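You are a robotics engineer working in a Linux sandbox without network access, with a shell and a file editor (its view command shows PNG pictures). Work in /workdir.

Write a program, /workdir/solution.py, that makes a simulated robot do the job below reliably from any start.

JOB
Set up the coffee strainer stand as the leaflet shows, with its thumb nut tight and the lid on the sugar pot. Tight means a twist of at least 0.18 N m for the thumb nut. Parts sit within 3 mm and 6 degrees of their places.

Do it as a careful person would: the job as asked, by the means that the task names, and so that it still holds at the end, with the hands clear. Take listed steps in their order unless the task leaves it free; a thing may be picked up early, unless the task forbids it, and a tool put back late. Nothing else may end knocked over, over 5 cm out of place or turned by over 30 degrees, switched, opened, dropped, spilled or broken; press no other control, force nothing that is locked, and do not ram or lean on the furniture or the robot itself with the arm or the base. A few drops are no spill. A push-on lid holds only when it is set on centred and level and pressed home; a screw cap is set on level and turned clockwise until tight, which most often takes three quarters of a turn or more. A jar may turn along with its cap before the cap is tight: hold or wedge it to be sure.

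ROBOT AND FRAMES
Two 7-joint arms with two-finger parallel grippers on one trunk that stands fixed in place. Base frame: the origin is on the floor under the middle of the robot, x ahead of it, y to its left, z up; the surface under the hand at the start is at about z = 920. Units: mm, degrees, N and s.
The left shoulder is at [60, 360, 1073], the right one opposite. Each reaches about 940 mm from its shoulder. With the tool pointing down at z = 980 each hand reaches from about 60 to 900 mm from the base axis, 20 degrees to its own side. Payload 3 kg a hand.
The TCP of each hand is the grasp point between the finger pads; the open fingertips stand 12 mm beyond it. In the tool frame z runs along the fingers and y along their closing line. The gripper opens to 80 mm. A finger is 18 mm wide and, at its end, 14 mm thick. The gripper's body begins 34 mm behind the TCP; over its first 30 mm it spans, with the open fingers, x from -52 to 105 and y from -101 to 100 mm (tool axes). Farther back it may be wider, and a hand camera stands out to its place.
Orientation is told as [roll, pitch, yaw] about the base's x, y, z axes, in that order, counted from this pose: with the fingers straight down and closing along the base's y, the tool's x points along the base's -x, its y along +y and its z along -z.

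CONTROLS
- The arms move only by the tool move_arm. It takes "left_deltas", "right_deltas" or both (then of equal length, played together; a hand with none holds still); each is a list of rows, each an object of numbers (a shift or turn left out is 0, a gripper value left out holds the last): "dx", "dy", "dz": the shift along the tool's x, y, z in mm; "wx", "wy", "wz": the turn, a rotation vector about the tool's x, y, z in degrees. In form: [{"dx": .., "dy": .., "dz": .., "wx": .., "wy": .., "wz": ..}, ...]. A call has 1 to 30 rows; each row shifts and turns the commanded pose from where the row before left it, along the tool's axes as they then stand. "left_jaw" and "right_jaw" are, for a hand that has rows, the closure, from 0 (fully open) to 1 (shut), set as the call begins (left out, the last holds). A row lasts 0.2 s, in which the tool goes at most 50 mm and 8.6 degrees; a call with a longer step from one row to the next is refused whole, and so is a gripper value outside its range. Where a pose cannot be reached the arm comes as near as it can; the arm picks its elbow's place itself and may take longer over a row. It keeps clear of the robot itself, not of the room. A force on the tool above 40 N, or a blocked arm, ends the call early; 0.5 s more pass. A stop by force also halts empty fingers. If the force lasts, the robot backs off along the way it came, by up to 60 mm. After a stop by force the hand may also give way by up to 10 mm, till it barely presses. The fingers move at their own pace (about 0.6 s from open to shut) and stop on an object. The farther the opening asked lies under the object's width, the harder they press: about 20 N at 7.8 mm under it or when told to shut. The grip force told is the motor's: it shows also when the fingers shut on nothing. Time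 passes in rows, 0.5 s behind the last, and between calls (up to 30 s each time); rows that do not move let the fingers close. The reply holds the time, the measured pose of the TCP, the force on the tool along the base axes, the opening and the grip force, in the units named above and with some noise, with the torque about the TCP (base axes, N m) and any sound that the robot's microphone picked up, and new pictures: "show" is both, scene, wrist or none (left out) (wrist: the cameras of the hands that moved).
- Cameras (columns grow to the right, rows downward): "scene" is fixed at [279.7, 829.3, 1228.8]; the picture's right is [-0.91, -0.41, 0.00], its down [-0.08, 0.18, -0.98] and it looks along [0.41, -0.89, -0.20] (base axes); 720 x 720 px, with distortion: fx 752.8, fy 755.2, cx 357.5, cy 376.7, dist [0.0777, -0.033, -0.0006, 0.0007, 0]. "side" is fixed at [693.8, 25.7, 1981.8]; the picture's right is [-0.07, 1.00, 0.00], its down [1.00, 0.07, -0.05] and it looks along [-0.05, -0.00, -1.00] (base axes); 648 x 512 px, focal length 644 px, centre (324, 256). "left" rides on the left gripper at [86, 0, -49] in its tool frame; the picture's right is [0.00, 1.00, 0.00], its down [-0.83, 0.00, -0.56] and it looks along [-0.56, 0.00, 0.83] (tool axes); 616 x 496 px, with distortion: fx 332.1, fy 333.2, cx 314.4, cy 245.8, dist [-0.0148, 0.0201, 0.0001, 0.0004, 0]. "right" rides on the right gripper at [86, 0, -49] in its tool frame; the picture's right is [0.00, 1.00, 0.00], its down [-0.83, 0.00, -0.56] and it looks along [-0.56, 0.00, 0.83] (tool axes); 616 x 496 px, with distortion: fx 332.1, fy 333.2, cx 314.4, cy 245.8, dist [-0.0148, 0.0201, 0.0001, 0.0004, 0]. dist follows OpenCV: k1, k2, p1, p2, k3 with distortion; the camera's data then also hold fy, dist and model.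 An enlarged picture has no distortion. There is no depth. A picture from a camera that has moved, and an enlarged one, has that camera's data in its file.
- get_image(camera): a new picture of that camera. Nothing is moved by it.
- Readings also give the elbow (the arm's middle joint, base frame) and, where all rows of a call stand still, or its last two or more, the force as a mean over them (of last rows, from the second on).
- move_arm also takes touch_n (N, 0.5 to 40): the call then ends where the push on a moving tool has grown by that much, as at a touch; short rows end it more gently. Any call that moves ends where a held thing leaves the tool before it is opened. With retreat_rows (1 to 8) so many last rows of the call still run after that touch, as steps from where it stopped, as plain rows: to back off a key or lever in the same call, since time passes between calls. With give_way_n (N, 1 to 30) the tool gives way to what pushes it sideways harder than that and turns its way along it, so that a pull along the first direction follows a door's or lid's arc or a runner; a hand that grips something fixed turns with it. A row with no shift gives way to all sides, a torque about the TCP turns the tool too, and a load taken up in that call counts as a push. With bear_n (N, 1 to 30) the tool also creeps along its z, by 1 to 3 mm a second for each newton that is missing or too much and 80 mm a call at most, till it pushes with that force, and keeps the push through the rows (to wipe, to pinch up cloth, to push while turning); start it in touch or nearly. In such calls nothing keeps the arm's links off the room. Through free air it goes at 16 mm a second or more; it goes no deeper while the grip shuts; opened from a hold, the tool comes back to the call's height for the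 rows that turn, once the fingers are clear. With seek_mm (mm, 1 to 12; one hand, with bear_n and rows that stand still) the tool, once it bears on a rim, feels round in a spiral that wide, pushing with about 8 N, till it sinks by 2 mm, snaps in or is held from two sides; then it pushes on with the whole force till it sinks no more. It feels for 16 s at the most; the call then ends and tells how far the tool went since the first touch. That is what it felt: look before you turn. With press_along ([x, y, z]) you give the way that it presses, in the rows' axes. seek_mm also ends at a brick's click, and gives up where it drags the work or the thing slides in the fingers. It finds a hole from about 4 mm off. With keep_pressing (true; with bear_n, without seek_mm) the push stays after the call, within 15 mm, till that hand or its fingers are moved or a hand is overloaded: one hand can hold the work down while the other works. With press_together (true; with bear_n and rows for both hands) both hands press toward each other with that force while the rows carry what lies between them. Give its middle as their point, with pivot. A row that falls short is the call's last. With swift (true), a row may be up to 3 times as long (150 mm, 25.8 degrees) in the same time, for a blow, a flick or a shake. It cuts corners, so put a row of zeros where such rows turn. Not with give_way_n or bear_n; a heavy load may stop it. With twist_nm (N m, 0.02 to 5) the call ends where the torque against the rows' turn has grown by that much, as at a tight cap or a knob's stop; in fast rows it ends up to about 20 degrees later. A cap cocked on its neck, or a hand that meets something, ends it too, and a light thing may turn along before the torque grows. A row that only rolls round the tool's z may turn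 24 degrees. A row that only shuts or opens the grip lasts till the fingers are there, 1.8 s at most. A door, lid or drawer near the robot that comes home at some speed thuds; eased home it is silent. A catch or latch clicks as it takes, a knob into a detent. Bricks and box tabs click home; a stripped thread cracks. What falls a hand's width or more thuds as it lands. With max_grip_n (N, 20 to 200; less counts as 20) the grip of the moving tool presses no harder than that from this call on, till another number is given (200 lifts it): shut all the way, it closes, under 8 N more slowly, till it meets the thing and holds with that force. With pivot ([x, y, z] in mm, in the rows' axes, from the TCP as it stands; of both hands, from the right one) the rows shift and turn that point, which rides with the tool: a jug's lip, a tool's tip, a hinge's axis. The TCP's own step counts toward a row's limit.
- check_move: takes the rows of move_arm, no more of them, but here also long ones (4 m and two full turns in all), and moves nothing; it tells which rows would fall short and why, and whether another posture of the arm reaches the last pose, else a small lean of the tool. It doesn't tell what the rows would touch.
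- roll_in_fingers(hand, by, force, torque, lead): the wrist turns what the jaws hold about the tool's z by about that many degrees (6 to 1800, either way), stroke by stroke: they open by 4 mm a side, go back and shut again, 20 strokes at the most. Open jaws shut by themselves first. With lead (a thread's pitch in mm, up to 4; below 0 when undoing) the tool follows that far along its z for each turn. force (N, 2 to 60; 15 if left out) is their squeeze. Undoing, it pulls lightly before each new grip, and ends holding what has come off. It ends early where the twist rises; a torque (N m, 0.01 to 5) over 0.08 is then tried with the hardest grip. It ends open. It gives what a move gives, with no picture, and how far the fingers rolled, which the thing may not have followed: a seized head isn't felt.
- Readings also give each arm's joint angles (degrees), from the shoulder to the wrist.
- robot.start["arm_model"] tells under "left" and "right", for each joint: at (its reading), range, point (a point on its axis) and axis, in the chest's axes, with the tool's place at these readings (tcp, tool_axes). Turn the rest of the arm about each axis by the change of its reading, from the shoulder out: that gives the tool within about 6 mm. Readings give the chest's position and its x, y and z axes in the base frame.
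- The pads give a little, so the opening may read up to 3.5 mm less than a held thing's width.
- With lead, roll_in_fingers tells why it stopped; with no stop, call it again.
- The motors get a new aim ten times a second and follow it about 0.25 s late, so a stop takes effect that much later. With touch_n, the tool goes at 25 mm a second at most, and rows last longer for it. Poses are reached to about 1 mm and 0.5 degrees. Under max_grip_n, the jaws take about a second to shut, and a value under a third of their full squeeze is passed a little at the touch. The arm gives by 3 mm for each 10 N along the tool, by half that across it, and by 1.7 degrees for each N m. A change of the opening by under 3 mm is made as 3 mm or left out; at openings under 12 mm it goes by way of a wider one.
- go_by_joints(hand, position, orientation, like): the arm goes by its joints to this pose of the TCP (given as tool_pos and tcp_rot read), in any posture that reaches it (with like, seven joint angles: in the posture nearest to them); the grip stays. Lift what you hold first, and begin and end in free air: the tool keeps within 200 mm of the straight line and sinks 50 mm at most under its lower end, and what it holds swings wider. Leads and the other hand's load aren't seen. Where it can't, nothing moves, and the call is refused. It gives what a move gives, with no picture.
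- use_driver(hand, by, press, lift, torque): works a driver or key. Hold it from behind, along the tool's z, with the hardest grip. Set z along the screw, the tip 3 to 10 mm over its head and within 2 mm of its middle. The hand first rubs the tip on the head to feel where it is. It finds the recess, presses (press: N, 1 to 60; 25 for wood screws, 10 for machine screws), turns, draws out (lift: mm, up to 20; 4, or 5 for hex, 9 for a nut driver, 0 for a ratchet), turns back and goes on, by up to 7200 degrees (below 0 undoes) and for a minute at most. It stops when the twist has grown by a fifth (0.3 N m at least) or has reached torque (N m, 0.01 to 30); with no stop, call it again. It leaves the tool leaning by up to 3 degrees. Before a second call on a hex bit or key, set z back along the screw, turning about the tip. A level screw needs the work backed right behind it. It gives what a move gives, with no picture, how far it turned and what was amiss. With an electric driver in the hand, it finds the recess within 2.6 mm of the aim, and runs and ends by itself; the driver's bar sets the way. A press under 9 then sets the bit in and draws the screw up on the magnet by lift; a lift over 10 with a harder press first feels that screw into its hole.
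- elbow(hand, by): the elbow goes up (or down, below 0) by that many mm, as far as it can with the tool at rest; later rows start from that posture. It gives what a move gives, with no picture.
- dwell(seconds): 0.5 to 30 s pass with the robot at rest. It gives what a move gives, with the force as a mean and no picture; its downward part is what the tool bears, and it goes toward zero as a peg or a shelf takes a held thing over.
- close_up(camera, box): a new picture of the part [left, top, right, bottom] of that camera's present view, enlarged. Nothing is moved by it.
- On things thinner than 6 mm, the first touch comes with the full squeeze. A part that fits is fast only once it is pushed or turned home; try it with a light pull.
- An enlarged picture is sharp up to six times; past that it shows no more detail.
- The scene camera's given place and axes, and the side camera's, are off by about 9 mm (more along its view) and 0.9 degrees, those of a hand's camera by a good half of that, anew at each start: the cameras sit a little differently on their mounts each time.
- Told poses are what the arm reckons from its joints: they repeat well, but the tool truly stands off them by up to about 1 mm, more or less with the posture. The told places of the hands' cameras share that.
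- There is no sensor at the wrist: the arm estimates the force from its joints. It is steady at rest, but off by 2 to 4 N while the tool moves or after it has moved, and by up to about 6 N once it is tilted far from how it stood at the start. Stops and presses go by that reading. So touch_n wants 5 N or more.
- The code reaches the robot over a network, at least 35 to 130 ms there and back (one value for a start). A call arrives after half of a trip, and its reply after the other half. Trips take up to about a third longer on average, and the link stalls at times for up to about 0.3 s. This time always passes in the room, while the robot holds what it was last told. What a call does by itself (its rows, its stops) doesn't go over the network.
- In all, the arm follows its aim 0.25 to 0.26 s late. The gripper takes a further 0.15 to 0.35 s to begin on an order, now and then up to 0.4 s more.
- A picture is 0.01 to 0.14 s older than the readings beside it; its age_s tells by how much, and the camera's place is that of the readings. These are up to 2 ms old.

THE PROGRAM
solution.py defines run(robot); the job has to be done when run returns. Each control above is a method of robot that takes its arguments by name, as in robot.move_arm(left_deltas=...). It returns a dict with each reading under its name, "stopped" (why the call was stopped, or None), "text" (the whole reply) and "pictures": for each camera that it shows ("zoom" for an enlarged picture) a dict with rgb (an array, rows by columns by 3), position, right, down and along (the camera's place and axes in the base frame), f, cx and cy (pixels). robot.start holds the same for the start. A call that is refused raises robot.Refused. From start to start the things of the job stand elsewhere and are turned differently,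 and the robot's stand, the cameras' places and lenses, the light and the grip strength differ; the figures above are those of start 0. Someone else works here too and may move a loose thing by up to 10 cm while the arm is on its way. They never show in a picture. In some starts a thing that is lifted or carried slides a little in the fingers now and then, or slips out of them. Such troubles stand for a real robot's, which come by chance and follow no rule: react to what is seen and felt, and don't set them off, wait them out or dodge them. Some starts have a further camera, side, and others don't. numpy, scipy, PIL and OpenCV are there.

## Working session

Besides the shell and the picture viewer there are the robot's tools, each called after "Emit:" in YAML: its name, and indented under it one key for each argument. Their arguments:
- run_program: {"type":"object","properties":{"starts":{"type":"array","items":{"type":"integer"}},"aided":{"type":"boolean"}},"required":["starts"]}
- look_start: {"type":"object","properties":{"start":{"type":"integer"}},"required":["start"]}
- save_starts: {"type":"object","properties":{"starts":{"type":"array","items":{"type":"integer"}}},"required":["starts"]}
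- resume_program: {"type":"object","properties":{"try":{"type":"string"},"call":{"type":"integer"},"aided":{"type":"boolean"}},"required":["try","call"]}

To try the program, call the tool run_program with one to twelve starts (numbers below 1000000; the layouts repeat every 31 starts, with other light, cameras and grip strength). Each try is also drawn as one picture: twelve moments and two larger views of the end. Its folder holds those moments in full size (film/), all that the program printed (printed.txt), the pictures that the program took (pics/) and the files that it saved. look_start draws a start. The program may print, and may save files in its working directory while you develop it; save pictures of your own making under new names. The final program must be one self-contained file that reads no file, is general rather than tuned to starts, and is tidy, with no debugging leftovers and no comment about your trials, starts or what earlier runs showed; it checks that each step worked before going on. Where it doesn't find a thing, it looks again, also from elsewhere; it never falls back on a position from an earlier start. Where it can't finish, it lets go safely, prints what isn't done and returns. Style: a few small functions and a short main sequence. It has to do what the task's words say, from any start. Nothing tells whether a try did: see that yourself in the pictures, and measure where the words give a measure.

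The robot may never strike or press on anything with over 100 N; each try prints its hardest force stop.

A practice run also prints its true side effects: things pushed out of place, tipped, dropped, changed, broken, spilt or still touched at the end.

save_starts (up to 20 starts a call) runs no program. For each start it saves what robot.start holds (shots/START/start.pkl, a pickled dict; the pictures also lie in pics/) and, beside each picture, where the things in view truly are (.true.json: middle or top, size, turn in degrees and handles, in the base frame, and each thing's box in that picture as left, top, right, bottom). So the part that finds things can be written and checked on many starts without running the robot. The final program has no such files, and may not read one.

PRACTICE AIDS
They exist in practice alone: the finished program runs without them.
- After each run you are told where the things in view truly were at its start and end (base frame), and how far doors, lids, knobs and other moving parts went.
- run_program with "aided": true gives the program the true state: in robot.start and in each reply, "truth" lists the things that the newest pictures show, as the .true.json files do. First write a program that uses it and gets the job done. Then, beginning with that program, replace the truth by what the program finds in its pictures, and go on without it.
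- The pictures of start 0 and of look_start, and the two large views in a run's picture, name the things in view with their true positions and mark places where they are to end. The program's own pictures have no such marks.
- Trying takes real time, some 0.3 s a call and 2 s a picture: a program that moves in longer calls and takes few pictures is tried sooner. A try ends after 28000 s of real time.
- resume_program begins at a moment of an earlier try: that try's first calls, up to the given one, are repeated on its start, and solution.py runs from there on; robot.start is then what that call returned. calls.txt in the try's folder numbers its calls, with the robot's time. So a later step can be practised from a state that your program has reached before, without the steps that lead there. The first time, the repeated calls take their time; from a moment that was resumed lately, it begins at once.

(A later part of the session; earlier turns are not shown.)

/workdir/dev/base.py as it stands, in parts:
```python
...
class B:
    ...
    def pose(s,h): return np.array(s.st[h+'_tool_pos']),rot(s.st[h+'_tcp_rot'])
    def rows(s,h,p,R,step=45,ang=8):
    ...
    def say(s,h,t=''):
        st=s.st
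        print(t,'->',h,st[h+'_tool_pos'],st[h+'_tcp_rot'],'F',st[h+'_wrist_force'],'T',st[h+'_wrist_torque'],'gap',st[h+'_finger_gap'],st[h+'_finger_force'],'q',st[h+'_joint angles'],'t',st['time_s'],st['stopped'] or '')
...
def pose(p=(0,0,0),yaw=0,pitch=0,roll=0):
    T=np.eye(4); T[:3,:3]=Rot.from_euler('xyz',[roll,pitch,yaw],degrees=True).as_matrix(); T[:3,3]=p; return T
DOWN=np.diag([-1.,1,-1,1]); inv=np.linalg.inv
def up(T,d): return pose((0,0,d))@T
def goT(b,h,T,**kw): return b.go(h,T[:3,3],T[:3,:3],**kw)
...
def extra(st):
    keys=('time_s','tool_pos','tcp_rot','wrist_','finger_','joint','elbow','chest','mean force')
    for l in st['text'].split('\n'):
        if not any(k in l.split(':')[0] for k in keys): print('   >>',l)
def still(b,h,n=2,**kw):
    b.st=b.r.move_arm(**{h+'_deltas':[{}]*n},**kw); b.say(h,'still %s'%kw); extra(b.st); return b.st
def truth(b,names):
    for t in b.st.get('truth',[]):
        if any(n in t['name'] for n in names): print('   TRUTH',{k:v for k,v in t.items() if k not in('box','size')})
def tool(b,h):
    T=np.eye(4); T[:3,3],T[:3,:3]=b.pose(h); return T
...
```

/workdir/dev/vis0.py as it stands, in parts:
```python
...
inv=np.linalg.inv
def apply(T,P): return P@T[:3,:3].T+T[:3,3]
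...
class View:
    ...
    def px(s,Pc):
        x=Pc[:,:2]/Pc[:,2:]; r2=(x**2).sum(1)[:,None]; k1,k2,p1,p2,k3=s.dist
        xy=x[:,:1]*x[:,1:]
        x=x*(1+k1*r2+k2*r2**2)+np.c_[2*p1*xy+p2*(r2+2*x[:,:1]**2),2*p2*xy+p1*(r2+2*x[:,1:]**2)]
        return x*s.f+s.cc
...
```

View /workdir/dev/m.png

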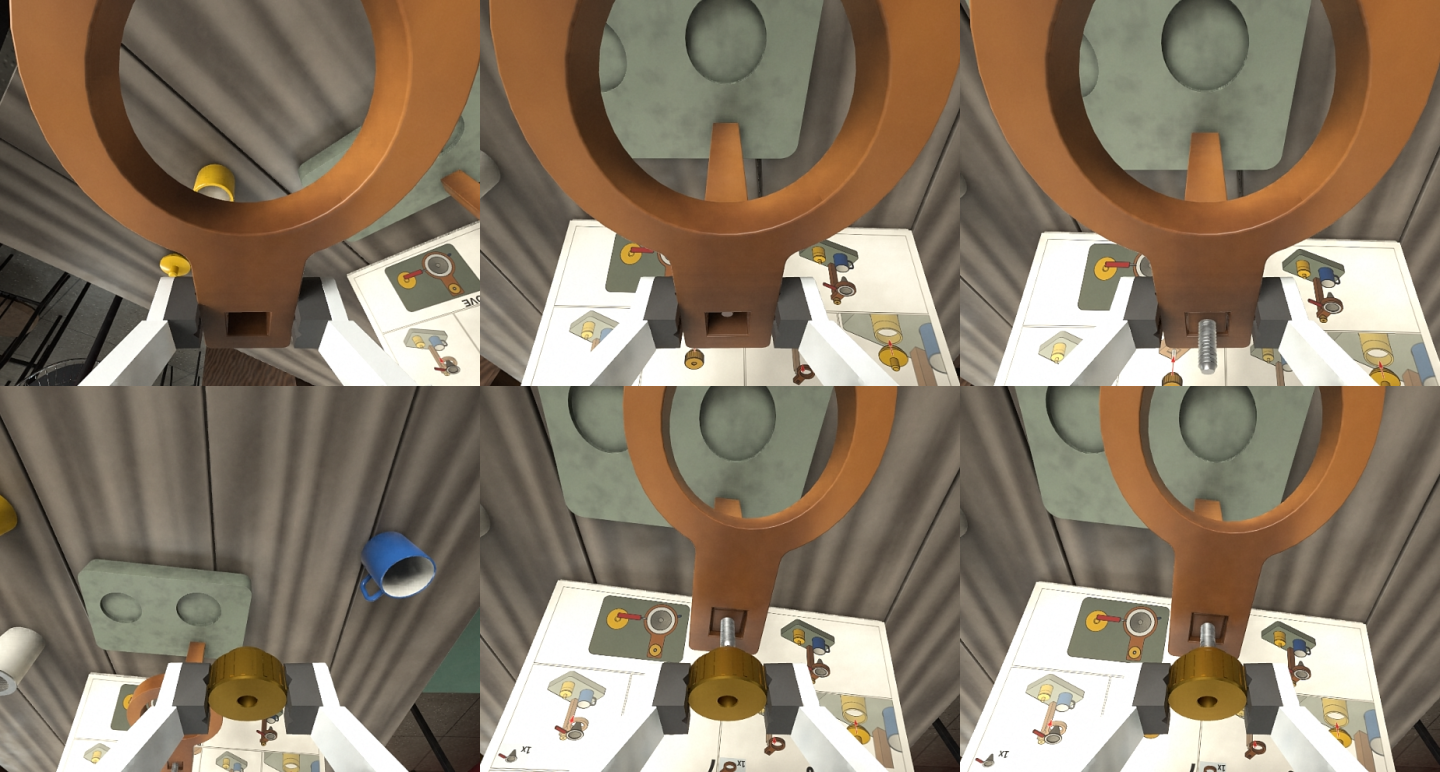

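```bash
cd /workdir; tail -2 runs/010_start0/calls.txt; cat > dev/e5.py <<'E'
def run(robot):
    b=B(robot); h='left'
    T=tool(b,h); goT(b,h,up(T,3)); T=pose((-2.6,0,0))@T; goT(b,h,up(T,3))
    goT(b,h,up(T,-8),touch_n=6,step=3); still(b,h,show='wrist'); truth(b,['post','ring','nut'])
    for i in range(4):
        b.st=robot.move_arm(left_deltas=[{'wz':11}]*2,bear_n=4); b.say(h,'turn'); extra(b.st)
    still(b,h,show='wrist'); truth(b,['post','ring','nut'])
    for i in range(3):
        b.st=robot.roll_in_fingers(hand=h,by=360,lead=1,force=15); b.say(h,'roll'); extra(b.st)
        still(b,h,show='wrist'); truth(b,['post','ring','nut'])
E
cat dev/base.py dev/e5.py > solution.py
```

```text
37 64.0 s move_arm
38 65.0 s move_arm
```

Emit:
resume_program:
  try: "010_start0"
  call: 38
  aided: true

```text
start 0: the program ran to its end; ended at 161 s after 15 calls; force stops 0; side effects: none; picture: runs/011_start0/film.png
truly, at the start (base frame, mm): soapstone base middle [678.0, 56.0, 934.0], turned -97.0 degrees; square post middle [568.0, 24.0, 931.0], turned 90.0 degrees; enamel mug middle [595.0, 323.0, 949.0], turned -33.0 degrees; sugar pot middle [536.0, -123.0, 943.0], turned -123.0 degrees; sugar pot lid middle [594.0, -292.0, 934.0], turned -23.0 degrees; ring arm middle [464.0, 3.0, 927.0], turned -136.0 degrees; coffee strainer middle [750.0, -218.0, 970.0], turned -81.0 degrees; thumb nut middle [517.0, 157.0, 928.0], turned -8.0 degrees; drip beaker middle [745.0, -184.0, 955.0], turned -121.0 degrees
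truly, at the end (base frame, mm): soapstone base middle [678.0, 56.0, 934.0], turned -97.0 degrees; square post middle [728.0, 90.0, 1019.0], turned -7.0 degrees; enamel mug middle [595.0, 323.0, 949.0], turned -33.0 degrees; sugar pot middle [536.0, -123.0, 943.0], turned -123.0 degrees; sugar pot lid middle [594.0, -292.0, 934.0], turned -23.0 degrees; ring arm middle [680.0, 96.0, 1086.0], turned -97.0 degrees; coffee strainer middle [750.0, -218.0, 970.0], turned -81.0 degrees; thumb nut middle [727.0, 90.0, 1108.0], turned -103.0 degrees; coffee stand leaflet middle [953.0, 82.0, 1053.0], turned -99.0 degrees; drip beaker middle [745.0, -184.0, 955.0], turned -121.0 degrees
  TRUTH {'name': 'ring arm', 'centre': [681.0, 97.0, 1087.0], 'yaw': -97.0, 'tilt': 6, 'foot_top_z': [1073.0, 1100.0]}
   TRUTH {'name': 'thumb nut', 'centre': [727.0, 91.0, 1111.0], 'yaw': -98.0, 'tilt': 1, 'foot_top_z': [1103.0, 1119.0]}
roll -> left [727.1, 90.1, 1118.4] [0.0, 0.0, -88.2] F [1.0, -1.2, 0.9] T [0.12, 0.04, -0.11] gap 40.9 0.1 q [10.7, 33.7, 17.3, 64.8, -9.6, 82.8, -61.7] t 101.9 
   >> fingers rolled: 360.0
   >> strokes: 4
still {'show': 'wrist'} -> left [727.1, 90.1, 1118.4] [0.0, 0.0, -88.2] F [0.9, -1.1, 0.9] T [0.14, 0.03, -0.1] gap 40.9 0.0 q [10.7, 33.7, 17.3, 64.8, -9.6, 82.8, -61.7] t 102.8 
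   TRUTH {'name': 'square post', 'centre': [729.0, 90.0, 1019.0], 'yaw': -8.0, 'tilt': 1, 'foot_top_z': [927.0, 1111.0]}
   TRUTH {'name': 'ring arm', 'centre': [681.0, 96.0, 1087.0], 'yaw': -98.0, 'tilt': 5, 'foot_top_z': [1073.0, 1100.0]}
   TRUTH {'name': 'thumb nut', 'centre': [727.0, 90.0, 1110.0], 'yaw': -99.0, 'tilt': 1, 'foot_top_z': [1102.0, 1118.0]}
roll -> left [726.4, 89.8, 1117.6] [-0.8, -0.3, -88.2] F [1.0, -1.4, 0.2] T [-0.02, 0.11, -0.01] gap 40.7 0.1 q [11.5, 34.1, 16.1, 63.9, -8.4, 83.8, -62.3] t 131.0 
   >> fingers rolled: 360.0
   >> strokes: 4
still {'show': 'wrist'} -> left [726.4, 89.8, 1117.7] [-0.8, -0.3, -88.2] F [1.0, -1.4, 0.1] T [-0.01, 0.11, 0.01] gap 40.7 0.2 q [11.5, 34.1, 16.1, 63.9, -8.4, 83.8, -62.3] t 132.0 
   TRUTH {'name': 'square post', 'centre': [728.0, 90.0, 1019.0], 'yaw': -7.0, 'tilt': 1, 'foot_top_z': [927.0, 1111.0]}
   TRUTH {'name': 'ring arm', 'centre': [681.0, 96.0, 1086.0], 'yaw': -97.0, 'tilt': 6, 'foot_top_z': [1073.0, 1100.0]}
   TRUTH {'name': 'thumb nut', 'centre': [727.0, 90.0, 1109.0], 'yaw': -102.0, 'tilt': 1, 'foot_top_z': [1101.0, 1117.0]}
roll -> left [726.4, 89.7, 1117.2] [-1.2, 0.1, -88.2] F [0.3, -1.9, 1.2] T [0.02, -0.1, -0.13] gap 40.7 0.1 q [12.2, 34.6, 15.3, 62.9, -8.2, 84.7, -62.3] t 160.2 
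   >> fingers rolled: 360.0
   >> strokes: 4
still {'show': 'wrist'} -> left [726.4, 89.7, 1117.2] [-1.2, 0.1, -88.2] F [0.3, -1.7, 1.4] T [-0.01, -0.09, -0.13] gap 40.7 0.0 q [12.2, 34.6, 15.3, 62.9, -8.2, 84.7, -62.3] t 161.2 
   TRUTH {'name': 'square post', 'centre': [728.0, 90.0, 1019.0], 'yaw': -7.0, 'tilt': 1, 'foot_top_z': [927.0, 1111.0]}
   TRUTH {'name': 'ring arm', 'centre': [680.0, 96.0, 1086.0], 'yaw': -97.0, 'tilt': 6, 'foot_top_z': [1073.0, 1100.0]}
   TRUTH {'name': 'thumb nut', 'centre': [727.0, 90.0, 1108.0], 'yaw': -103.0, 'tilt': 1, 'foot_top_z': [1100.0, 1116.0]}
```

```bash
cd /workdir; D=$(ls -d runs/* | tail -1); head -18 $D/printed.txt | sed 's/ q \[.*\]//' | cut -c1-170
```

```text
go [ 730.    90.2 1130.6] -> left [730.0, 90.1, 1130.9] [-0.3, -0.1, 0.1] F [0.5, 0.0, 0.4] T [-0.12, -0.09, -0.02] gap 26.0 20.1 t 65.8 
go [ 727.4   90.2 1130.6] -> left [727.6, 90.2, 1130.7] [-0.2, -0.1, 0.2] F [0.2, 0.3, 0.6] T [-0.09, -0.19, 0.02] gap 26.0 20.0 t 66.8 
go [ 727.4   90.2 1119.6] -> left [728.0, 90.3, 1119.5] [-0.2, -0.1, 0.2] F [1.7, -0.5, 0.8] T [0.03, -0.09, 0.07] gap 26.0 19.9 t 68.1 
still {'show': 'wrist'} -> left [727.9, 90.3, 1119.5] [-0.2, -0.1, 0.2] F [1.8, -0.5, 0.7] T [0.03, -0.09, 0.07] gap 26.0 19.8 t 69.1 
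   TRUTH {'name': 'square post', 'centre': [728.0, 90.0, 1019.0], 'yaw': -7.0, 'tilt': 1, 'foot_top_z': [927.0, 1111.0]}
   TRUTH {'name': 'ring arm', 'centre': [681.0, 96.0, 1086.0], 'yaw': -97.0, 'tilt': 6, 'foot_top_z': [1073.0, 1100.0]}
   TRUTH {'name': 'thumb nut', 'centre': [727.0, 90.0, 1111.0], 'yaw': -10.0, 'tilt': 1, 'foot_top_z': [1103.0, 1119.0]}
turn -> left [727.6, 90.2, 1119.4] [0.0, -0.3, -22.1] F [2.8, -0.4, 4.6] T [-0.08, 0.17, 0.09] gap 26.0 20.1 t 70.2 
turn -> left [727.3, 90.0, 1119.7] [0.2, -0.2, -44.2] F [0.6, -0.5, 3.3] T [-0.16, -0.08, -0.17] gap 26.0 20.3 t 71.2 
turn -> left [727.8, 90.4, 1119.7] [0.1, -0.2, -66.2] F [2.2, -1.6, 2.8] T [-0.05, 0.02, -0.05] gap 26.0 19.7 t 72.1 
turn -> left [727.5, 90.1, 1119.6] [0.3, -0.1, -87.9] F [3.1, -0.6, 4.4] T [-0.17, 0.24, -0.18] gap 26.0 19.8 t 73.1 
still {'show': 'wrist'} -> left [727.5, 90.2, 1119.6] [0.3, -0.1, -87.9] F [3.0, -0.6, 4.5] T [-0.17, 0.27, -0.17] gap 26.0 20.2 t 74.1 
   TRUTH {'name': 'square post', 'centre': [729.0, 90.0, 1019.0], 'yaw': -7.0, 'tilt': 1, 'foot_top_z': [927.0, 1111.0]}
   TRUTH {'name': 'ring arm', 'centre': [681.0, 97.0, 1087.0], 'yaw': -97.0, 'tilt': 6, 'foot_top_z': [1073.0, 1100.0]}
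   TRUTH {'name': 'thumb nut', 'centre': [727.0, 91.0, 1111.0], 'yaw': -98.0, 'tilt': 1, 'foot_top_z': [1103.0, 1119.0]}
roll -> left [727.1, 90.1, 1118.4] [0.0, 0.0, -88.2] F [1.0, -1.2, 0.9] T [0.12, 0.04, -0.11] gap 40.9 0.1 t 101.9 
   >> fingers rolled: 360.0
   >> strokes: 4
```

```bash
cd /workdir; tail -1 runs/011_start0/calls.txt; cat > dev/e5.py <<'E'
def run(robot):
    b=B(robot); h='left'
    b.st=robot.roll_in_fingers(hand=h,by=720,lead=1,force=15); b.say(h,'roll'); extra(b.st)
    still(b,h,show='wrist'); truth(b,['post','ring','nut'])
    for k in range(5):
        still(b,h,4,left_jaw=1)
        for i in range(3):
            b.st=robot.move_arm(left_deltas=[{'wz':10}]*3,twist_nm=.3,show='wrist' if i==2 else 'none'); b.say(h,'turn'); extra(b.st)
            if b.st['stopped']: break
        truth(b,['post','ring','nut'])
        if b.st['stopped']: break
        still(b,h,2,left_jaw=.55)
        b.st=robot.move_arm(left_deltas=[{'wz':-22.5}]*4)
    still(b,h,show='wrist'); truth(b,['post','ring','nut'])
E
cat dev/base.py dev/e5.py > solution.py
```

```text
53 161.2 s move_arm
```

Emit:
resume_program:
  try: "011_start0"
  call: 53
  aided: true

```text
start 0: the program ran to its end; ended at 244 s after 23 calls; force stops 0; side effects: mq nut is still touched; picture: runs/012_start0/film.png
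truly, at the start (base frame, mm): soapstone base middle [678.0, 56.0, 934.0], turned -97.0 degrees; square post middle [568.0, 24.0, 931.0], turned 90.0 degrees; enamel mug middle [595.0, 323.0, 949.0], turned -33.0 degrees; sugar pot middle [536.0, -123.0, 943.0], turned -123.0 degrees; sugar pot lid middle [594.0, -292.0, 934.0], turned -23.0 degrees; ring arm middle [464.0, 3.0, 927.0], turned -136.0 degrees; coffee strainer middle [750.0, -218.0, 970.0], turned -81.0 degrees; thumb nut middle [517.0, 157.0, 928.0], turned -8.0 degrees; drip beaker middle [745.0, -184.0, 955.0], turned -121.0 degrees
truly, at the end (base frame, mm): soapstone base middle [678.0, 56.0, 934.0], turned -97.0 degrees; square post middle [729.0, 90.0, 1019.0], turned -6.0 degrees; enamel mug middle [595.0, 323.0, 949.0], turned -33.0 degrees; sugar pot middle [536.0, -123.0, 943.0], turned -123.0 degrees; sugar pot lid middle [594.0, -292.0, 934.0], turned -23.0 degrees; ring arm middle [682.0, 95.0, 1090.0], turned -97.0 degrees; coffee strainer middle [750.0, -218.0, 970.0], turned -81.0 degrees; thumb nut middle [728.0, 90.0, 1105.0], turned -24.0 degrees; coffee stand leaflet middle [953.0, 82.0, 1053.0], turned -99.0 degrees; drip beaker middle [745.0, -184.0, 955.0], turned -121.0 degrees
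.3, -0.7, -118.4] F [0.9, -0.5, 1.3] T [-0.17, 0.15, -0.09] gap 26.0 20.1 q [10.1, 35.6, 18.9, 62.0, -10.2, 85.4, -91.6] t 233.4 
turn -> left [727.2, 88.9, 1116.1] [-0.8, -1.4, -148.2] F [2.1, -2.2, 1.2] T [0.24, 0.29, -0.06] gap 25.8 20.1 q [7.4, 36.2, 23.2, 61.9, -12.8, 85.7, -120.4] t 235.4 
turn -> left [728.0, 89.8, 1116.4] [-0.1, -1.5, -178.2] F [1.4, 0.6, 0.4] T [-0.09, 0.01, 0.02] gap 25.8 20.3 q [4.9, 37.0, 27.5, 61.6, -15.5, 86.2, -149.3] t 236.6 
   TRUTH {'name': 'square post', 'centre': [729.0, 90.0, 1020.0], 'yaw': -9.0, 'tilt': 0, 'foot_top_z': [928.0, 1112.0]}
   TRUTH {'name': 'ring arm', 'centre': [683.0, 98.0, 1090.0], 'yaw': -100.0, 'tilt': 0, 'foot_top_z': [1083.0, 1098.0]}
   TRUTH {'name': 'thumb nut', 'centre': [729.0, 90.0, 1106.0], 'yaw': -12.0, 'tilt': 0, 'foot_top_z': [1098.0, 1114.0]}
still {'left_jaw': 0.55} -> left [727.9, 89.0, 1116.6] [-0.2, -1.5, -178.2] F [0.8, -1.3, 1.8] T [-0.19, -0.01, -0.06] gap 35.9 0.1 q [5.1, 37.1, 27.5, 61.5, -15.6, 86.3, -149.2] t 238.7 
still {'left_jaw': 1} -> left [727.9, 89.4, 1116.7] [-1.6, -0.2, -88.1] F [0.6, -0.6, 1.4] T [-0.03, -0.06, -0.05] gap 26.0 20.1 q [12.7, 35.1, 14.6, 62.0, -7.5, 85.2, -62.6] t 241.8 
turn -> left [728.4, 89.4, 1116.5] [-1.2, -0.3, -102.4] F [0.9, -0.6, 1.3] T [-0.09, -0.05, 0.04] gap 26.0 19.7 q [11.5, 35.2, 16.5, 62.2, -8.9, 84.9, -76.3] t 242.9 stopped in row 3 (left hand): the torque grew by the amount asked; the commanded pose is now the measured one
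   >> stopped in row 3 (left hand): the torque grew by the amount asked; the commanded pose is now the measured one
   TRUTH {'name': 'square post', 'centre': [729.0, 90.0, 1019.0], 'yaw': -6.0, 'tilt': 0, 'foot_top_z': [927.0, 1111.0]}
   TRUTH {'name': 'ring arm', 'centre': [682.0, 95.0, 1090.0], 'yaw': -97.0, 'tilt': 0, 'foot_top_z': [1082.0, 1097.0]}
   TRUTH {'name': 'thumb nut', 'centre': [728.0, 90.0, 1105.0], 'yaw': -24.0, 'tilt': 0, 'foot_top_z': [1097.0, 1113.0]}
still {'show': 'wrist'} -> left [728.4, 89.4, 1116.5] [-1.2, -0.3, -102.4] F [0.7, -0.8, 1.3] T [-0.09, -0.06, 0.02] gap 26.0 19.7 q [11.5, 35.2, 16.5, 62.2, -8.9, 84.9, -76.3] t 243.9 
   TRUTH {'name': 'square post', 'centre': [729.0, 90.0, 1019.0], 'yaw': -6.0, 'tilt': 0, 'foot_top_z': [927.0, 1111.0]}
   TRUTH {'name': 'ring arm', 'centre': [682.0, 95.0, 1090.0], 'yaw': -97.0, 'tilt': 0, 'foot_top_z': [1082.0, 1097.0]}
   TRUTH {'name': 'thumb nut', 'centre': [728.0, 90.0, 1105.0], 'yaw': -24.0, 'tilt': 0, 'foot_top_z': [1097.0, 1113.0]}
```

```bash
cd /workdir; D=$(ls -d runs/* | tail -1); head -22 $D/printed.txt | sed 's/ q \[.*\]//' | cut -c1-170
```

```text
roll -> left [727.9, 89.1, 1115.5] [-1.3, 0.1, -88.3] F [1.7, -1.1, 2.0] T [0.3, 0.03, -0.19] gap 40.9 0.0 t 211.9 
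   >> fingers rolled: 720.0
   >> strokes: 6
still {'show': 'wrist'} -> left [727.9, 89.1, 1115.5] [-1.3, 0.1, -88.3] F [1.6, -1.0, 2.1] T [0.31, 0.01, -0.19] gap 40.9 0.0 t 212.8 
   TRUTH {'name': 'square post', 'centre': [729.0, 90.0, 1019.0], 'yaw': -8.0, 'tilt': 1, 'foot_top_z': [927.0, 1111.0]}
   TRUTH {'name': 'ring arm', 'centre': [682.0, 97.0, 1088.0], 'yaw': -99.0, 'tilt': 3, 'foot_top_z': [1078.0, 1098.0]}
   TRUTH {'name': 'thumb nut', 'centre': [728.0, 90.0, 1106.0], 'yaw': -103.0, 'tilt': 1, 'foot_top_z': [1098.0, 1114.0]}
still {'left_jaw': 1} -> left [727.9, 89.1, 1115.6] [-1.3, 0.1, -88.3] F [1.8, -1.1, 2.0] T [0.33, 0.03, -0.2] gap 26.0 19.8 t 214.6 
turn -> left [727.3, 89.1, 1115.5] [-1.1, -0.4, -118.5] F [2.1, -2.0, 1.6] T [0.32, 0.16, 0.09] gap 25.8 20.2 t 215.9 
turn -> left [727.3, 88.6, 1115.4] [-0.8, -1.0, -148.1] F [1.4, 0.1, 1.8] T [-0.08, -0.01, -0.06] gap 25.8 20.2 t 217.1 
turn -> left [727.5, 89.1, 1115.4] [-0.4, -1.3, -178.4] F [1.6, -1.3, 0.8] T [0.2, 0.01, -0.02] gap 25.8 20.5 t 218.4 
   TRUTH {'name': 'square post', 'centre': [729.0, 89.0, 1019.0], 'yaw': -8.0, 'tilt': 1, 'foot_top_z': [927.0, 1111.0]}
   TRUTH {'name': 'ring arm', 'centre': [682.0, 96.0, 1089.0], 'yaw': -99.0, 'tilt': 2, 'foot_top_z': [1080.0, 1098.0]}
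   TRUTH {'name': 'thumb nut', 'centre': [728.0, 89.0, 1106.0], 'yaw': 167.0, 'tilt': 1, 'foot_top_z': [1097.0, 1114.0]}
still {'left_jaw': 0.55} -> left [727.6, 89.2, 1115.3] [0.1, -1.2, -178.3] F [0.6, -1.2, 1.8] T [0.14, 0.04, -0.1] gap 35.9 0.0 t 219.6 
still {'left_jaw': 1} -> left [727.8, 89.1, 1115.3] [-1.4, 0.1, -88.2] F [-0.1, -2.0, 1.0] T [0.04, -0.22, -0.16] gap 26.0 19.7 t 222.7 
turn -> left [728.0, 89.3, 1115.3] [-1.1, -0.6, -118.3] F [0.8, -1.4, 1.7] T [0.02, 0.0, -0.24] gap 25.8 20.7 t 224.4 
turn -> left [727.9, 89.1, 1115.4] [-0.8, -1.4, -148.4] F [-0.1, -0.3, 0.2] T [0.0, -0.04, -0.02] gap 25.8 20.4 t 225.7 
turn -> left [727.3, 88.5, 1115.1] [-0.3, -1.5, -178.1] F [1.0, 0.5, 1.0] T [0.18, 0.05, -0.01] gap 25.8 20.1 t 227.6 
   TRUTH {'name': 'square post', 'centre': [729.0, 89.0, 1019.0], 'yaw': -8.0, 'tilt': 1, 'foot_top_z': [927.0, 1111.0]}
   TRUTH {'name': 'ring arm', 'centre': [682.0, 96.0, 1089.0], 'yaw': -100.0, 'tilt': 1, 'foot_top_z': [1081.0, 1098.0]}
   TRUTH {'name': 'thumb nut', 'centre': [728.0, 89.0, 1105.0], 'yaw': 77.0, 'tilt': 1, 'foot_top_z': [1097.0, 1114.0]}
```

```bash
cd /workdir; tail -1 runs/012_start0/calls.txt; cat > dev/e5.py <<'E'
def run(robot):
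    b=B(robot); h='left'
    def rep(t):
        st=b.st; T={x['name']:x for x in st.get('truth',[])}
        print(t,st['left_tcp_rot'][2],st['left_wrist_torque'],st['left_wrist_force'],st['left_finger_gap'],[T[n]['yaw'] for n in ('thumb nut','square post','soapstone base') if n in T],st['stopped'] or ''); extra(st)
    for i in range(14):
        b.st=robot.move_arm(left_deltas=[{'wz':1.5 if i<8 else 6}],show='wrist'); rep('turn')
    for i in range(6):
        b.st=robot.move_arm(left_deltas=[{'wz':-1.5}],show='wrist'); rep('back')
    b.st=robot.roll_in_fingers(hand=h,by=90,lead=1,force=15,torque=.3); b.say(h,'roll'); extra(b.st)
    b.st=robot.move_arm(left_deltas=[{}],show='wrist'); rep('end')
E
cat dev/base.py dev/e5.py > solution.py
```

```text
76 243.9 s move_arm
```

Emit:
resume_program:
  try: "012_start0"
  call: 76
  aided: true

```text
start 0: the program ran to its end; ended at 276 s after 22 calls; force stops 0; side effects: none; picture: runs/013_start0/film.png
truly, at the start (base frame, mm): soapstone base middle [678.0, 56.0, 934.0], turned -97.0 degrees; square post middle [568.0, 24.0, 931.0], turned 90.0 degrees; enamel mug middle [595.0, 323.0, 949.0], turned -33.0 degrees; sugar pot middle [536.0, -123.0, 943.0], turned -123.0 degrees; sugar pot lid middle [594.0, -292.0, 934.0], turned -23.0 degrees; ring arm middle [464.0, 3.0, 927.0], turned -136.0 degrees; coffee strainer middle [750.0, -218.0, 970.0], turned -81.0 degrees; thumb nut middle [517.0, 157.0, 928.0], turned -8.0 degrees; drip beaker middle [745.0, -184.0, 955.0], turned -121.0 degrees
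truly, at the end (base frame, mm): soapstone base middle [678.0, 56.0, 934.0], turned -97.0 degrees; square post middle [730.0, 90.0, 1019.0], turned -8.0 degrees; enamel mug middle [595.0, 323.0, 949.0], turned -33.0 degrees; sugar pot middle [536.0, -123.0, 943.0], turned -123.0 degrees; sugar pot lid middle [594.0, -292.0, 934.0], turned -23.0 degrees; ring arm middle [684.0, 98.0, 1090.0], turned -100.0 degrees; coffee strainer middle [750.0, -218.0, 970.0], turned -81.0 degrees; thumb nut middle [730.0, 90.0, 1105.0], turned -29.0 degrees; coffee stand leaflet middle [953.0, 82.0, 1053.0], turned -99.0 degrees; drip beaker middle [745.0, -184.0, 955.0], turned -121.0 degrees
turn -103.9 [0.0, 0.1, -0.02] [2.2, -1.3, 1.7] 26.0 [-25.0, -7.0, -97.0] 
turn -105.2 [0.01, 0.02, 0.07] [1.1, -1.5, 0.6] 26.0 [-27.0, -9.0, -97.0] 
turn -106.4 [-0.07, 0.03, 0.26] [2.7, 0.2, 0.8] 26.0 [-27.0, -9.0, -97.0] 
turn -108.1 [-0.08, 0.0, 0.28] [1.7, -0.4, 0.7] 26.0 [-27.0, -9.0, -97.0] 
turn -109.3 [-0.05, -0.06, 0.27] [1.6, -0.7, 2.1] 26.2 [-28.0, -9.0, -97.0] 
turn -111.1 [-0.08, 0.02, 0.29] [2.0, -0.4, 0.9] 26.2 [-28.0, -9.0, -97.0] 
turn -112.5 [-0.11, -0.08, 0.28] [2.1, 0.1, 1.9] 26.5 [-28.0, -9.0, -97.0] 
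turn -114.1 [0.09, -0.04, 0.11] [1.3, -0.7, 1.5] 26.5 [-28.0, -9.0, -97.0] 
turn -120.1 [0.02, -0.18, -0.02] [1.6, -1.1, 0.9] 26.5 [-28.0, -9.0, -97.0] 
turn -126.4 [0.01, -0.11, -0.12] [1.7, -0.7, 1.7] 26.2 [-28.0, -8.0, -97.0] 
turn -132.0 [0.02, -0.16, -0.06] [0.8, -0.9, 2.5] 25.8 [-28.0, -9.0, -97.0] 
turn -138.1 [-0.13, -0.1, 0.06] [1.4, -0.6, 0.7] 26.0 [-28.0, -9.0, -97.0] 
turn -143.9 [0.12, -0.21, 0.04] [1.0, -1.5, 2.0] 26.5 [-29.0, -9.0, -97.0] 
turn -150.3 [0.23, -0.21, -0.03] [0.8, -2.7, 1.9] 26.5 [-29.0, -9.0, -97.0] 
back -148.9 [0.18, -0.12, -0.15] [1.5, -0.6, -0.3] 26.5 [-27.0, -7.0, -97.0] 
back -147.4 [0.22, -0.17, -0.21] [1.3, -1.4, 1.8] 26.5 [-26.0, -6.0, -97.0] 
back -146.0 [-0.01, -0.21, -0.27] [0.4, -1.4, 1.3] 26.5 [-25.0, -5.0, -97.0] 
back -144.8 [0.0, -0.13, -0.27] [0.5, -1.5, 1.0] 26.5 [-25.0, -5.0, -97.0] 
back -143.2 [0.05, -0.16, -0.23] [-0.1, -1.4, 2.0] 26.5 [-24.0, -5.0, -97.0] 
back -141.5 [0.02, -0.01, -0.18] [0.7, -1.3, 1.8] 26.5 [-24.0, -5.0, -97.0] 
roll -> left [729.2, 89.6, 1117.2] [-0.5, -1.1, -171.4] F [1.7, -1.4, 0.2] T [0.07, 0.26, -0.08] gap 41.2 0.1 q [5.8, 36.9, 26.2, 61.4, -15.2, 86.0, -142.7] t 275.2 
   >> fingers rolled: 90.0
   >> strokes: 2
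end -171.4 [0.09, 0.26, -0.1] [1.8, -1.5, 0.2] 41.2 [-29.0, -8.0, -97.0]
```

```bash
cd /workdir; tail -1 runs/013_start0/calls.txt; cat > dev/e5.py <<'E'
def run(robot):
    b=B(robot); h='left'
    C=np.array([729.6,90,1113.5])
    def arc(y0,y1,pitch,n,**kw):
        T=tool(b,h); rows=[]; Tp=pose(C,y0,pitch)@DOWN
        for i in range(n):
            Tn=pose(C,y0+(y1-y0)*(i+1)/n,pitch)@DOWN; D=inv(Tp)@Tn; w=np.degrees(Rot.from_matrix(D[:3,:3]).as_rotvec()); Tp=Tn
            rows.append(dict(wx=w[0],wy=w[1],wz=w[2]))
        b.st=robot.move_arm(left_deltas=rows,**kw); return b.st
    goT(b,h,pose(C,-90)@DOWN)
    for pitch in (0,-30):
        for jaw,ths in ((.5,(.1,.15,.2,.25,.3)),(1,(.25,.3,.35,.4,.45,.5))):
            for th in ths:
              out=[]
              for y0 in (40,-20):
                b.st=robot.move_arm(left_deltas=[{}],left_jaw=.5)
                b.st=robot.move_arm(left_deltas=b.rows(h,C,(pose(C,y0,pitch)@DOWN)[:3,:3]))
                b.st=robot.move_arm(left_deltas=[{}],left_jaw=jaw); t0=b.st['left_wrist_torque'][2]
                st=arc(y0,y0-50,pitch,10,twist_nm=th)
                out.append((bool(st['stopped']),round(y0-st['left_tcp_rot'][2]),t0,st['left_wrist_torque'][2],st['left_finger_gap']))
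              print(pitch,jaw,th,out)
    b.st=robot.move_arm(left_deltas=[{}],left_jaw=.5,show='wrist'); truth(b,['nut','post','ring'])
E
cat dev/base.py dev/e5.py > solution.py
```

```text
98 276.0 s move_arm
```

Emit:
resume_program:
  try: "013_start0"
  call: 98
  aided: true

```text
start 0: the program ran to its end; ended at 588 s after 178 calls; force stops 0; side effects: none; picture: runs/014_start0/film.png
truly, at the start (base frame, mm): soapstone base middle [678.0, 56.0, 934.0], turned -97.0 degrees; square post middle [568.0, 24.0, 931.0], turned 90.0 degrees; enamel mug middle [595.0, 323.0, 949.0], turned -33.0 degrees; sugar pot middle [536.0, -123.0, 943.0], turned -123.0 degrees; sugar pot lid middle [594.0, -292.0, 934.0], turned -23.0 degrees; ring arm middle [464.0, 3.0, 927.0], turned -136.0 degrees; coffee strainer middle [750.0, -218.0, 970.0], turned -81.0 degrees; thumb nut middle [517.0, 157.0, 928.0], turned -8.0 degrees; drip beaker middle [745.0, -184.0, 955.0], turned -121.0 degrees
truly, at the end (base frame, mm): soapstone base middle [678.0, 56.0, 934.0], turned -97.0 degrees; square post middle [730.0, 90.0, 1019.0], turned -8.0 degrees; enamel mug middle [595.0, 323.0, 949.0], turned -33.0 degrees; sugar pot middle [536.0, -123.0, 943.0], turned -123.0 degrees; sugar pot lid middle [594.0, -292.0, 934.0], turned -23.0 degrees; ring arm middle [684.0, 98.0, 1090.0], turned -100.0 degrees; coffee strainer middle [750.0, -218.0, 970.0], turned -81.0 degrees; thumb nut middle [730.0, 90.0, 1105.0], turned -37.0 degrees; coffee stand leaflet middle [953.0, 82.0, 1053.0], turned -99.0 degrees; drip beaker middle [745.0, -184.0, 955.0], turned -121.0 degrees
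go [ 729.6   90.  1113.5] -> left [728.5, 89.3, 1113.3] [-0.3, 0.2, -89.6] F [0.2, -1.2, 0.4] T [0.03, 0.08, -0.1] gap 41.2 0.0 q [12.6, 34.1, 14.5, 64.3, -8.2, 82.9, -63.8] t 278.8 
0 0.5 0.1 [(False, 50, 0.01, -0.19, 41.2), (True, 9, -0.24, -0.13, 41.2)]
0 0.5 0.15 [(False, 50, -0.01, -0.11, 41.2), (True, 22, -0.13, 0.04, 41.2)]
0 0.5 0.2 [(False, 50, 0.0, -0.1, 41.2), (False, 50, -0.13, -0.04, 41.2)]
0 0.5 0.25 [(False, 50, -0.14, -0.03, 41.2), (False, 50, -0.05, -0.05, 41.2)]
0 0.5 0.3 [(False, 50, -0.07, -0.07, 41.2), (False, 50, -0.1, 0.06, 41.2)]
0 1 0.25 [(True, 25, -0.07, -0.02, 25.8), (False, 50, -0.05, -0.18, 26.2)]
0 1 0.3 [(True, 29, -0.17, 0.05, 26.2), (False, 50, 0.02, -0.12, 26.2)]
0 1 0.35 [(False, 50, -0.16, -0.03, 26.2), (False, 50, 0.05, -0.04, 26.5)]
0 1 0.4 [(True, 27, -0.27, -0.04, 25.8), (False, 50, -0.02, -0.08, 26.2)]
0 1 0.45 [(False, 50, 0.08, -0.14, 26.2), (False, 50, -0.11, 0.01, 26.5)]
0 1 0.5 [(False, 50, 0.06, -0.02, 26.5), (False, 50, -0.01, 0.03, 26.5)]
-30 0.5 0.1 [(False, 50, 0.04, -0.14, 40.5), (False, 50, -0.15, -0.44, 40.5)]
-30 0.5 0.15 [(False, 50, 0.07, -0.24, 40.5), (False, 50, -0.12, -0.34, 40.5)]
-30 0.5 0.2 [(False, 50, 0.08, -0.17, 40.5), (False, 50, -0.16, -0.34, 40.5)]
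-30 0.5 0.25 [(False, 50, 0.14, -0.25, 40.5), (False, 50, -0.1, -0.43, 40.5)]
-30 0.5 0.3 [(False, 51, 0.19, -0.24, 40.5), (False, 50, -0.12, -0.4, 40.5)]
-30 1 0.25 [(True, 13, 0.13, 0.03, 26.5), (False, 50, -0.21, -0.34, 26.5)]
-30 1 0.3 [(False, 50, 0.12, -0.36, 26.5), (False, 50, -0.37, -0.29, 26.5)]
-30 1 0.35 [(False, 50, -0.03, -0.06, 26.5), (False, 50, -0.34, -0.36, 26.5)]
-30 1 0.4 [(False, 50, 0.11, -0.11, 26.5), (False, 50, -0.07, -0.18, 26.5)]
-30 1 0.45 [(False, 50, 0.2, -0.02, 26.5), (False, 50, -0.28, -0.2, 26.7)]
-30 1 0.5 [(False, 50, 0.08, 0.0, 26.5), (False, 50, -0.11, -0.23, 26.5)]
   TRUTH {'name': 'square post', 'centre': [730.0, 90.0, 1019.0], 'yaw': -8.0, 'tilt': 0, 'foot_top_z': [927.0, 1111.0]}
   TRUTH {'name': 'ring arm', 'centre': [684.0, 98.0, 1090.0], 'yaw': -100.0, 'tilt': 0, 'foot_top_z': [1083.0, 1097.0]}
   TRUTH {'name': 'thumb nut', 'centre': [730.0, 90.0, 1105.0], 'yaw': -37.0, 'tilt': 0, 'foot_top_z': [1097.0, 1113.0]}
```

```bash
cd /workdir; tail -1 runs/014_start0/calls.txt; cat > dev/e5.py <<'E'
def run(robot):
    b=B(robot); h='left'
    C=np.array([729.6,90,1119.5])
    def mv(rows,**kw): b.st=robot.move_arm(left_deltas=rows,**kw); return b.st
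    goT(b,h,pose(C,0)@DOWN); mv([{}],left_jaw=1)
    out=[]
    for i in range(12):
        st=mv([{'dz':1}]); out.append((st['left_tool_pos'][2],st['left_wrist_force'][2]))
    print(out)
    out=[]
    for i in range(4):
        st=robot.dwell(seconds=1); out.append((st['left_tool_pos'][2],st['left_wrist_force'][2]))
    print(out)
    mv([{}],left_jaw=.5); C[2]=1113.5
    for jaw in (.5,1,.5,1):
        goT(b,h,pose(C,20)@DOWN); mv([{}],left_jaw=jaw); out=[]
        for i in range(16):
            st=mv([{'wz':3}]); out.append((st['left_wrist_torque'][2],st['left_finger_gap'],st['left_tcp_rot'][2]))
        print(jaw,'T',[o[0] for o in out],round(np.mean([o[0] for o in out[3:]]),3)); print('  gap',[o[1] for o in out])
        mv([{}],left_jaw=.5)
    mv([{}],show='wrist'); truth(b,['nut','post'])
E
cat dev/base.py dev/e5.py > solution.py
```

```text
276 587.8 s move_arm
```

Emit:
resume_program:
  try: "013_start0"
  call: 98
  aided: true

```text
start 0: the program ran to its end; ended at 365 s after 96 calls; force stops 0; side effects: none; picture: runs/015_start0/film.png
truly, at the start (base frame, mm): soapstone base middle [678.0, 56.0, 934.0], turned -97.0 degrees; square post middle [568.0, 24.0, 931.0], turned 90.0 degrees; enamel mug middle [595.0, 323.0, 949.0], turned -33.0 degrees; sugar pot middle [536.0, -123.0, 943.0], turned -123.0 degrees; sugar pot lid middle [594.0, -292.0, 934.0], turned -23.0 degrees; ring arm middle [464.0, 3.0, 927.0], turned -136.0 degrees; coffee strainer middle [750.0, -218.0, 970.0], turned -81.0 degrees; thumb nut middle [517.0, 157.0, 928.0], turned -8.0 degrees; drip beaker middle [745.0, -184.0, 955.0], turned -121.0 degrees
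truly, at the end (base frame, mm): soapstone base middle [678.0, 56.0, 934.0], turned -97.0 degrees; square post middle [730.0, 90.0, 1019.0], turned -9.0 degrees; enamel mug middle [595.0, 323.0, 949.0], turned -33.0 degrees; sugar pot middle [536.0, -123.0, 943.0], turned -123.0 degrees; sugar pot lid middle [594.0, -292.0, 934.0], turned -23.0 degrees; ring arm middle [684.0, 98.0, 1090.0], turned -100.0 degrees; coffee strainer middle [750.0, -218.0, 970.0], turned -81.0 degrees; thumb nut middle [730.0, 90.0, 1105.0], turned -33.0 degrees; coffee stand leaflet middle [953.0, 82.0, 1053.0], turned -99.0 degrees; drip beaker middle [745.0, -184.0, 955.0], turned -121.0 degrees
go [ 729.6   90.  1119.5] -> left [728.9, 90.1, 1118.6] [0.1, 0.4, 0.3] F [1.3, -0.1, 1.7] T [-0.19, 0.2, -0.06] gap 41.2 0.1 q [20.8, 33.6, 1.9, 63.3, -1.0, 83.5, 22.8] t 281.0 
[(1118.6, 3.4), (1118.5, 5.6), (1118.5, 7.3), (1118.5, 8.7), (1118.5, 10.4), (1118.5, 10.3), (1118.4, 11.9), (1117.7, 11.8), (1116.5, 11.6), (1115.7, 12.2), (1115.0, 12.5), (1113.4, 11.2)]
[(1113.4, 11.4), (1113.4, 11.5), (1113.4, 11.3), (1113.4, 11.4)]
go [ 729.6   90.  1113.5] -> left [729.6, 90.4, 1107.2] [0.3, 0.2, 20.0] F [0.8, -1.9, 1.6] T [-0.04, -0.1, -0.16] gap 42.1 3.2 q [22.5, 33.5, -0.8, 65.2, 0.4, 81.7, 41.7] t 300.4 
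0.5 T [-0.09, -0.1, -0.12, 0.02, 0.05, 0.01, 0.0, 0.09, -0.01, 0.04, -0.05, -0.02, -0.03, -0.09, -0.19, -0.19] -0.028
  gap [40.9, 40.5, 40.5, 40.5, 40.5, 40.5, 40.5, 40.5, 40.5, 40.5, 40.5, 40.5, 40.5, 40.5, 40.5, 40.5]
go [ 729.6   90.  1113.5] -> left [729.5, 90.8, 1112.6] [-0.2, 0.0, 20.2] F [1.0, -1.1, 0.6] T [0.15, 0.07, -0.12] gap 40.5 0.2 q [22.3, 33.0, -0.6, 65.3, 0.5, 81.6, 41.9] t 316.4 
1 T [-0.2, 0.0, -0.05, 0.0, -0.03, -0.07, 0.02, -0.03, -0.01, 0.07, 0.01, 0.21, 0.22, 0.18, -0.03, 0.01] 0.042
  gap [26.0, 26.0, 26.0, 26.2, 26.5, 26.7, 26.7, 26.7, 26.5, 26.2, 26.0, 26.0, 26.0, 26.2, 26.5, 26.7]
go [ 729.6   90.  1113.5] -> left [729.3, 90.9, 1112.8] [0.1, 0.0, 20.4] F [1.4, -1.0, 1.2] T [0.14, -0.14, -0.18] gap 39.6 0.0 q [22.3, 33.1, -0.6, 65.0, 0.2, 81.9, 42.2] t 333.4 
0.5 T [0.01, 0.01, -0.03, -0.01, 0.06, -0.01, -0.03, -0.09, -0.01, -0.06, -0.09, 0.0, -0.03, -0.11, -0.07, -0.03] -0.037
  gap [39.6, 39.6, 39.6, 39.6, 39.6, 39.6, 39.6, 39.6, 39.6, 39.6, 39.6, 39.6, 39.6, 39.6, 39.6, 39.6]
go [ 729.6   90.  1113.5] -> left [729.5, 89.9, 1113.5] [0.0, 0.0, 20.0] F [0.6, -0.2, 0.5] T [-0.1, 0.23, -0.08] gap 39.6 0.0 q [22.2, 33.2, -0.3, 64.8, 0.2, 82.0, 41.9] t 349.0 
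1 T [0.01, 0.05, 0.22, 0.2, 0.17, 0.0, 0.02, -0.07, -0.06, -0.04, 0.01, -0.06, 0.18, 0.17, 0.09, 0.06] 0.052
  gap [26.0, 25.8, 25.8, 26.0, 26.2, 26.5, 26.5, 26.5, 26.5, 26.2, 26.0, 25.8, 25.8, 26.0, 26.2, 26.5]
   TRUTH {'name': 'square post', 'centre': [730.0, 90.0, 1019.0], 'yaw': -9.0, 'tilt': 0, 'foot_top_z': [927.0, 1111.0]}
   TRUTH {'name': 'thumb nut', 'centre': [730.0, 90.0, 1105.0], 'yaw': -33.0, 'tilt': 0, 'foot_top_z': [1097.0, 1113.0]}
```

```bash
cd /workdir; rm -f dev/m.png
cat > dev/col.py <<'E'
import sys,glob,pickle,json; sys.path.insert(0,'dev')
from vis0 import *
np.set_printoptions(suppress=True,linewidth=170,precision=2)
rng=np.random.default_rng(0)
S={}
def pts(t):
    c=np.array(t['centre']); n=t['name']; T=pose(c,t['yaw']); u=rng.uniform(-1,1,(60,3))
    if 'base' in n: return apply(T,u*[90,55,0]+[0,0,14])
    if 'post' in n: return apply(T,u*[50,3,0]+[0,0,8])
    if 'mug' in n: return apply(T,u*[8,8,4]+[-11,0,-15])
    if n=='sugar pot': return apply(T,u*[8,8,4]+[0,0,-12])
    if 'lid' in n: return apply(T,u*[10,10,0]+[0,0,-3])
    if 'nut' in n: return apply(T,u*[5,5,0]+[0,0,4])
    if 'ring' in n: return apply(T,u*[8,5,0]+[0,25,5])
    if 'strainer' in n: return apply(T,u*[15,1,0]+[40,0,31])
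for i in range(31):
    s=pickle.load(open(f'shots/{i}/start.pkl','rb'))
    for h in ('left','right'):
        v=View(s['pictures'][h]); im=cv2.GaussianBlur(v.rgb,(0,0),.8).astype(np.float32)+4
        L=np.log(im); f=np.dstack([L[...,0]-L[...,1],L[...,1]-L[...,2],L[...,1]])
        ref=np.median(f[:300,100:500].reshape(-1,3),0); S.setdefault('ref',[]).append(ref)
        S.setdefault('table10',[]).append(np.percentile(f[:200,200:400].reshape(-1,3),15,0)-ref);S.setdefault('table90',[]).append(np.percentile(f[:200,200:400].reshape(-1,3),85,0)-ref)
        for t in json.load(open(f'shots/{i}/pics/000_{h}.true.json'))['things']:
            P=pts(t)
            if P is None: continue
            u=v.px(apply(inv(v.T),P)).round().astype(int)
            if (u>5).all() and (u<[610,340]).all(): S.setdefault(t['name'],[]).append(np.median(f[u[:,1],u[:,0]],0)-ref)
for k,v in S.items(): print(k.ljust(16),len(v),*np.percentile(v,[0,10,50,90,100],0).T)
z=pickle.load(open('runs/005_start0/z00_leaf.pkl','rb')); im=cv2.rotate(z['rgb'][...,::-1].copy(),cv2.ROTATE_180)
m=(im.astype(int).min(2)<185).astype(np.uint8); m=cv2.morphologyEx(m,cv2.MORPH_OPEN,np.ones((7,7)))
c=max(cv2.findContours(m[140:440],cv2.RETR_EXTERNAL,cv2.CHAIN_APPROX_NONE)[0],key=cv2.contourArea)[:,0]+[0,140.]
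q=np.array([[92,148],[505,168],[466,427],[84,400.]]); Ls=[]
for a,b in zip(q,np.roll(q,-1,0)):
    d=(b-a)/np.linalg.norm(b-a); t=(c-a)@d/np.linalg.norm(b-a); k=(t>.15)&(t<.85)&(np.abs((c-a)@[-d[1],d[0]])<12)
    vx,vy,x,y=cv2.fitLine(c[k].astype(np.float32),cv2.DIST_L2,0,.01,.01)[:,0]; Ls.append(np.cross([x,y,1],[x+vx,y+vy,1]))
C=[np.cross(Ls[i-1],Ls[i]) for i in range(4)]; C=np.float32([p[:2]/p[2] for p in C])
H=cv2.getPerspectiveTransform(C,np.float32([[0,0],[840,0],[840,560],[0,560]])); w=cv2.warpPerspective(im,H,(840,560)).astype(int)
for n,m in (('blue',(w[...,0]>w[...,2]+25)),('red',(w[...,2]>2.2*w[...,1])&(w[...,2]>120))):
    y,x=np.nonzero(m); p=np.c_[x/4-105+40,70-y/4+24]; print(n,p.mean(0),np.degrees(np.arctan2(*p.mean(0)[::-1])))
E
python3 dev/col.py
```

```text
ref              62 [0.02 0.05 0.09 0.14 0.18] [0.   0.03 0.08 0.14 0.16] [4.01 4.21 4.49 4.65 4.73]
table10          62 [-0.07 -0.03 -0.01 -0.01 -0.  ] [-0.04 -0.03 -0.02 -0.01 -0.01] [-0.44 -0.31 -0.23 -0.17 -0.12]
table90          62 [0.01 0.01 0.02 0.03 0.07] [0.   0.01 0.01 0.03 0.06] [0.07 0.09 0.16 0.2  0.25]
soapstone base   31 [-0.14 -0.14 -0.13 -0.12 -0.12] [0.   0.01 0.02 0.03 0.03] [0.2  0.27 0.37 0.48 0.59]
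square post      40 [0.25 0.29 0.33 0.35 0.39] [0.2  0.27 0.35 0.44 0.5 ] [-0.22 -0.13  0.03  0.17  0.24]
enamel mug       29 [-0.73 -0.45 -0.07 -0.05 -0.05] [-0.61 -0.52 -0.03 -0.01 -0.  ] [-0.8  -0.71 -0.52 -0.29  0.05]
sugar pot        31 [-0.02 -0.01  0.03  0.15  0.21] [0.02 0.04 0.16 1.4  1.49] [-0.13  0.13  0.42  0.6   0.83]
ring arm         32 [0.16 0.18 0.26 0.34 0.37] [0.07 0.08 0.17 0.34 0.39] [-0.33 -0.21 -0.08  0.09  0.2 ]
thumb nut        31 [0.06 0.16 0.19 0.2  0.22] [0.75 0.82 0.99 1.09 1.17] [-0.36 -0.32  0.02  0.36  0.91]
sugar pot lid    24 [0.13 0.15 0.16 0.17 0.18] [0.93 1.14 1.35 1.45 1.56] [0.3  0.45 0.52 0.64 0.69]
coffee strainer  20 [0.2  0.4  0.74 0.9  1.01] [-0.06 -0.04 -0.03 -0.01  0.  ] [-0.47 -0.39 -0.26 -0.05  0.11]
blue [-41.07 -15.1 ] -159.81235620280907
red [74.98  0.01] 0.008834667342789397
```

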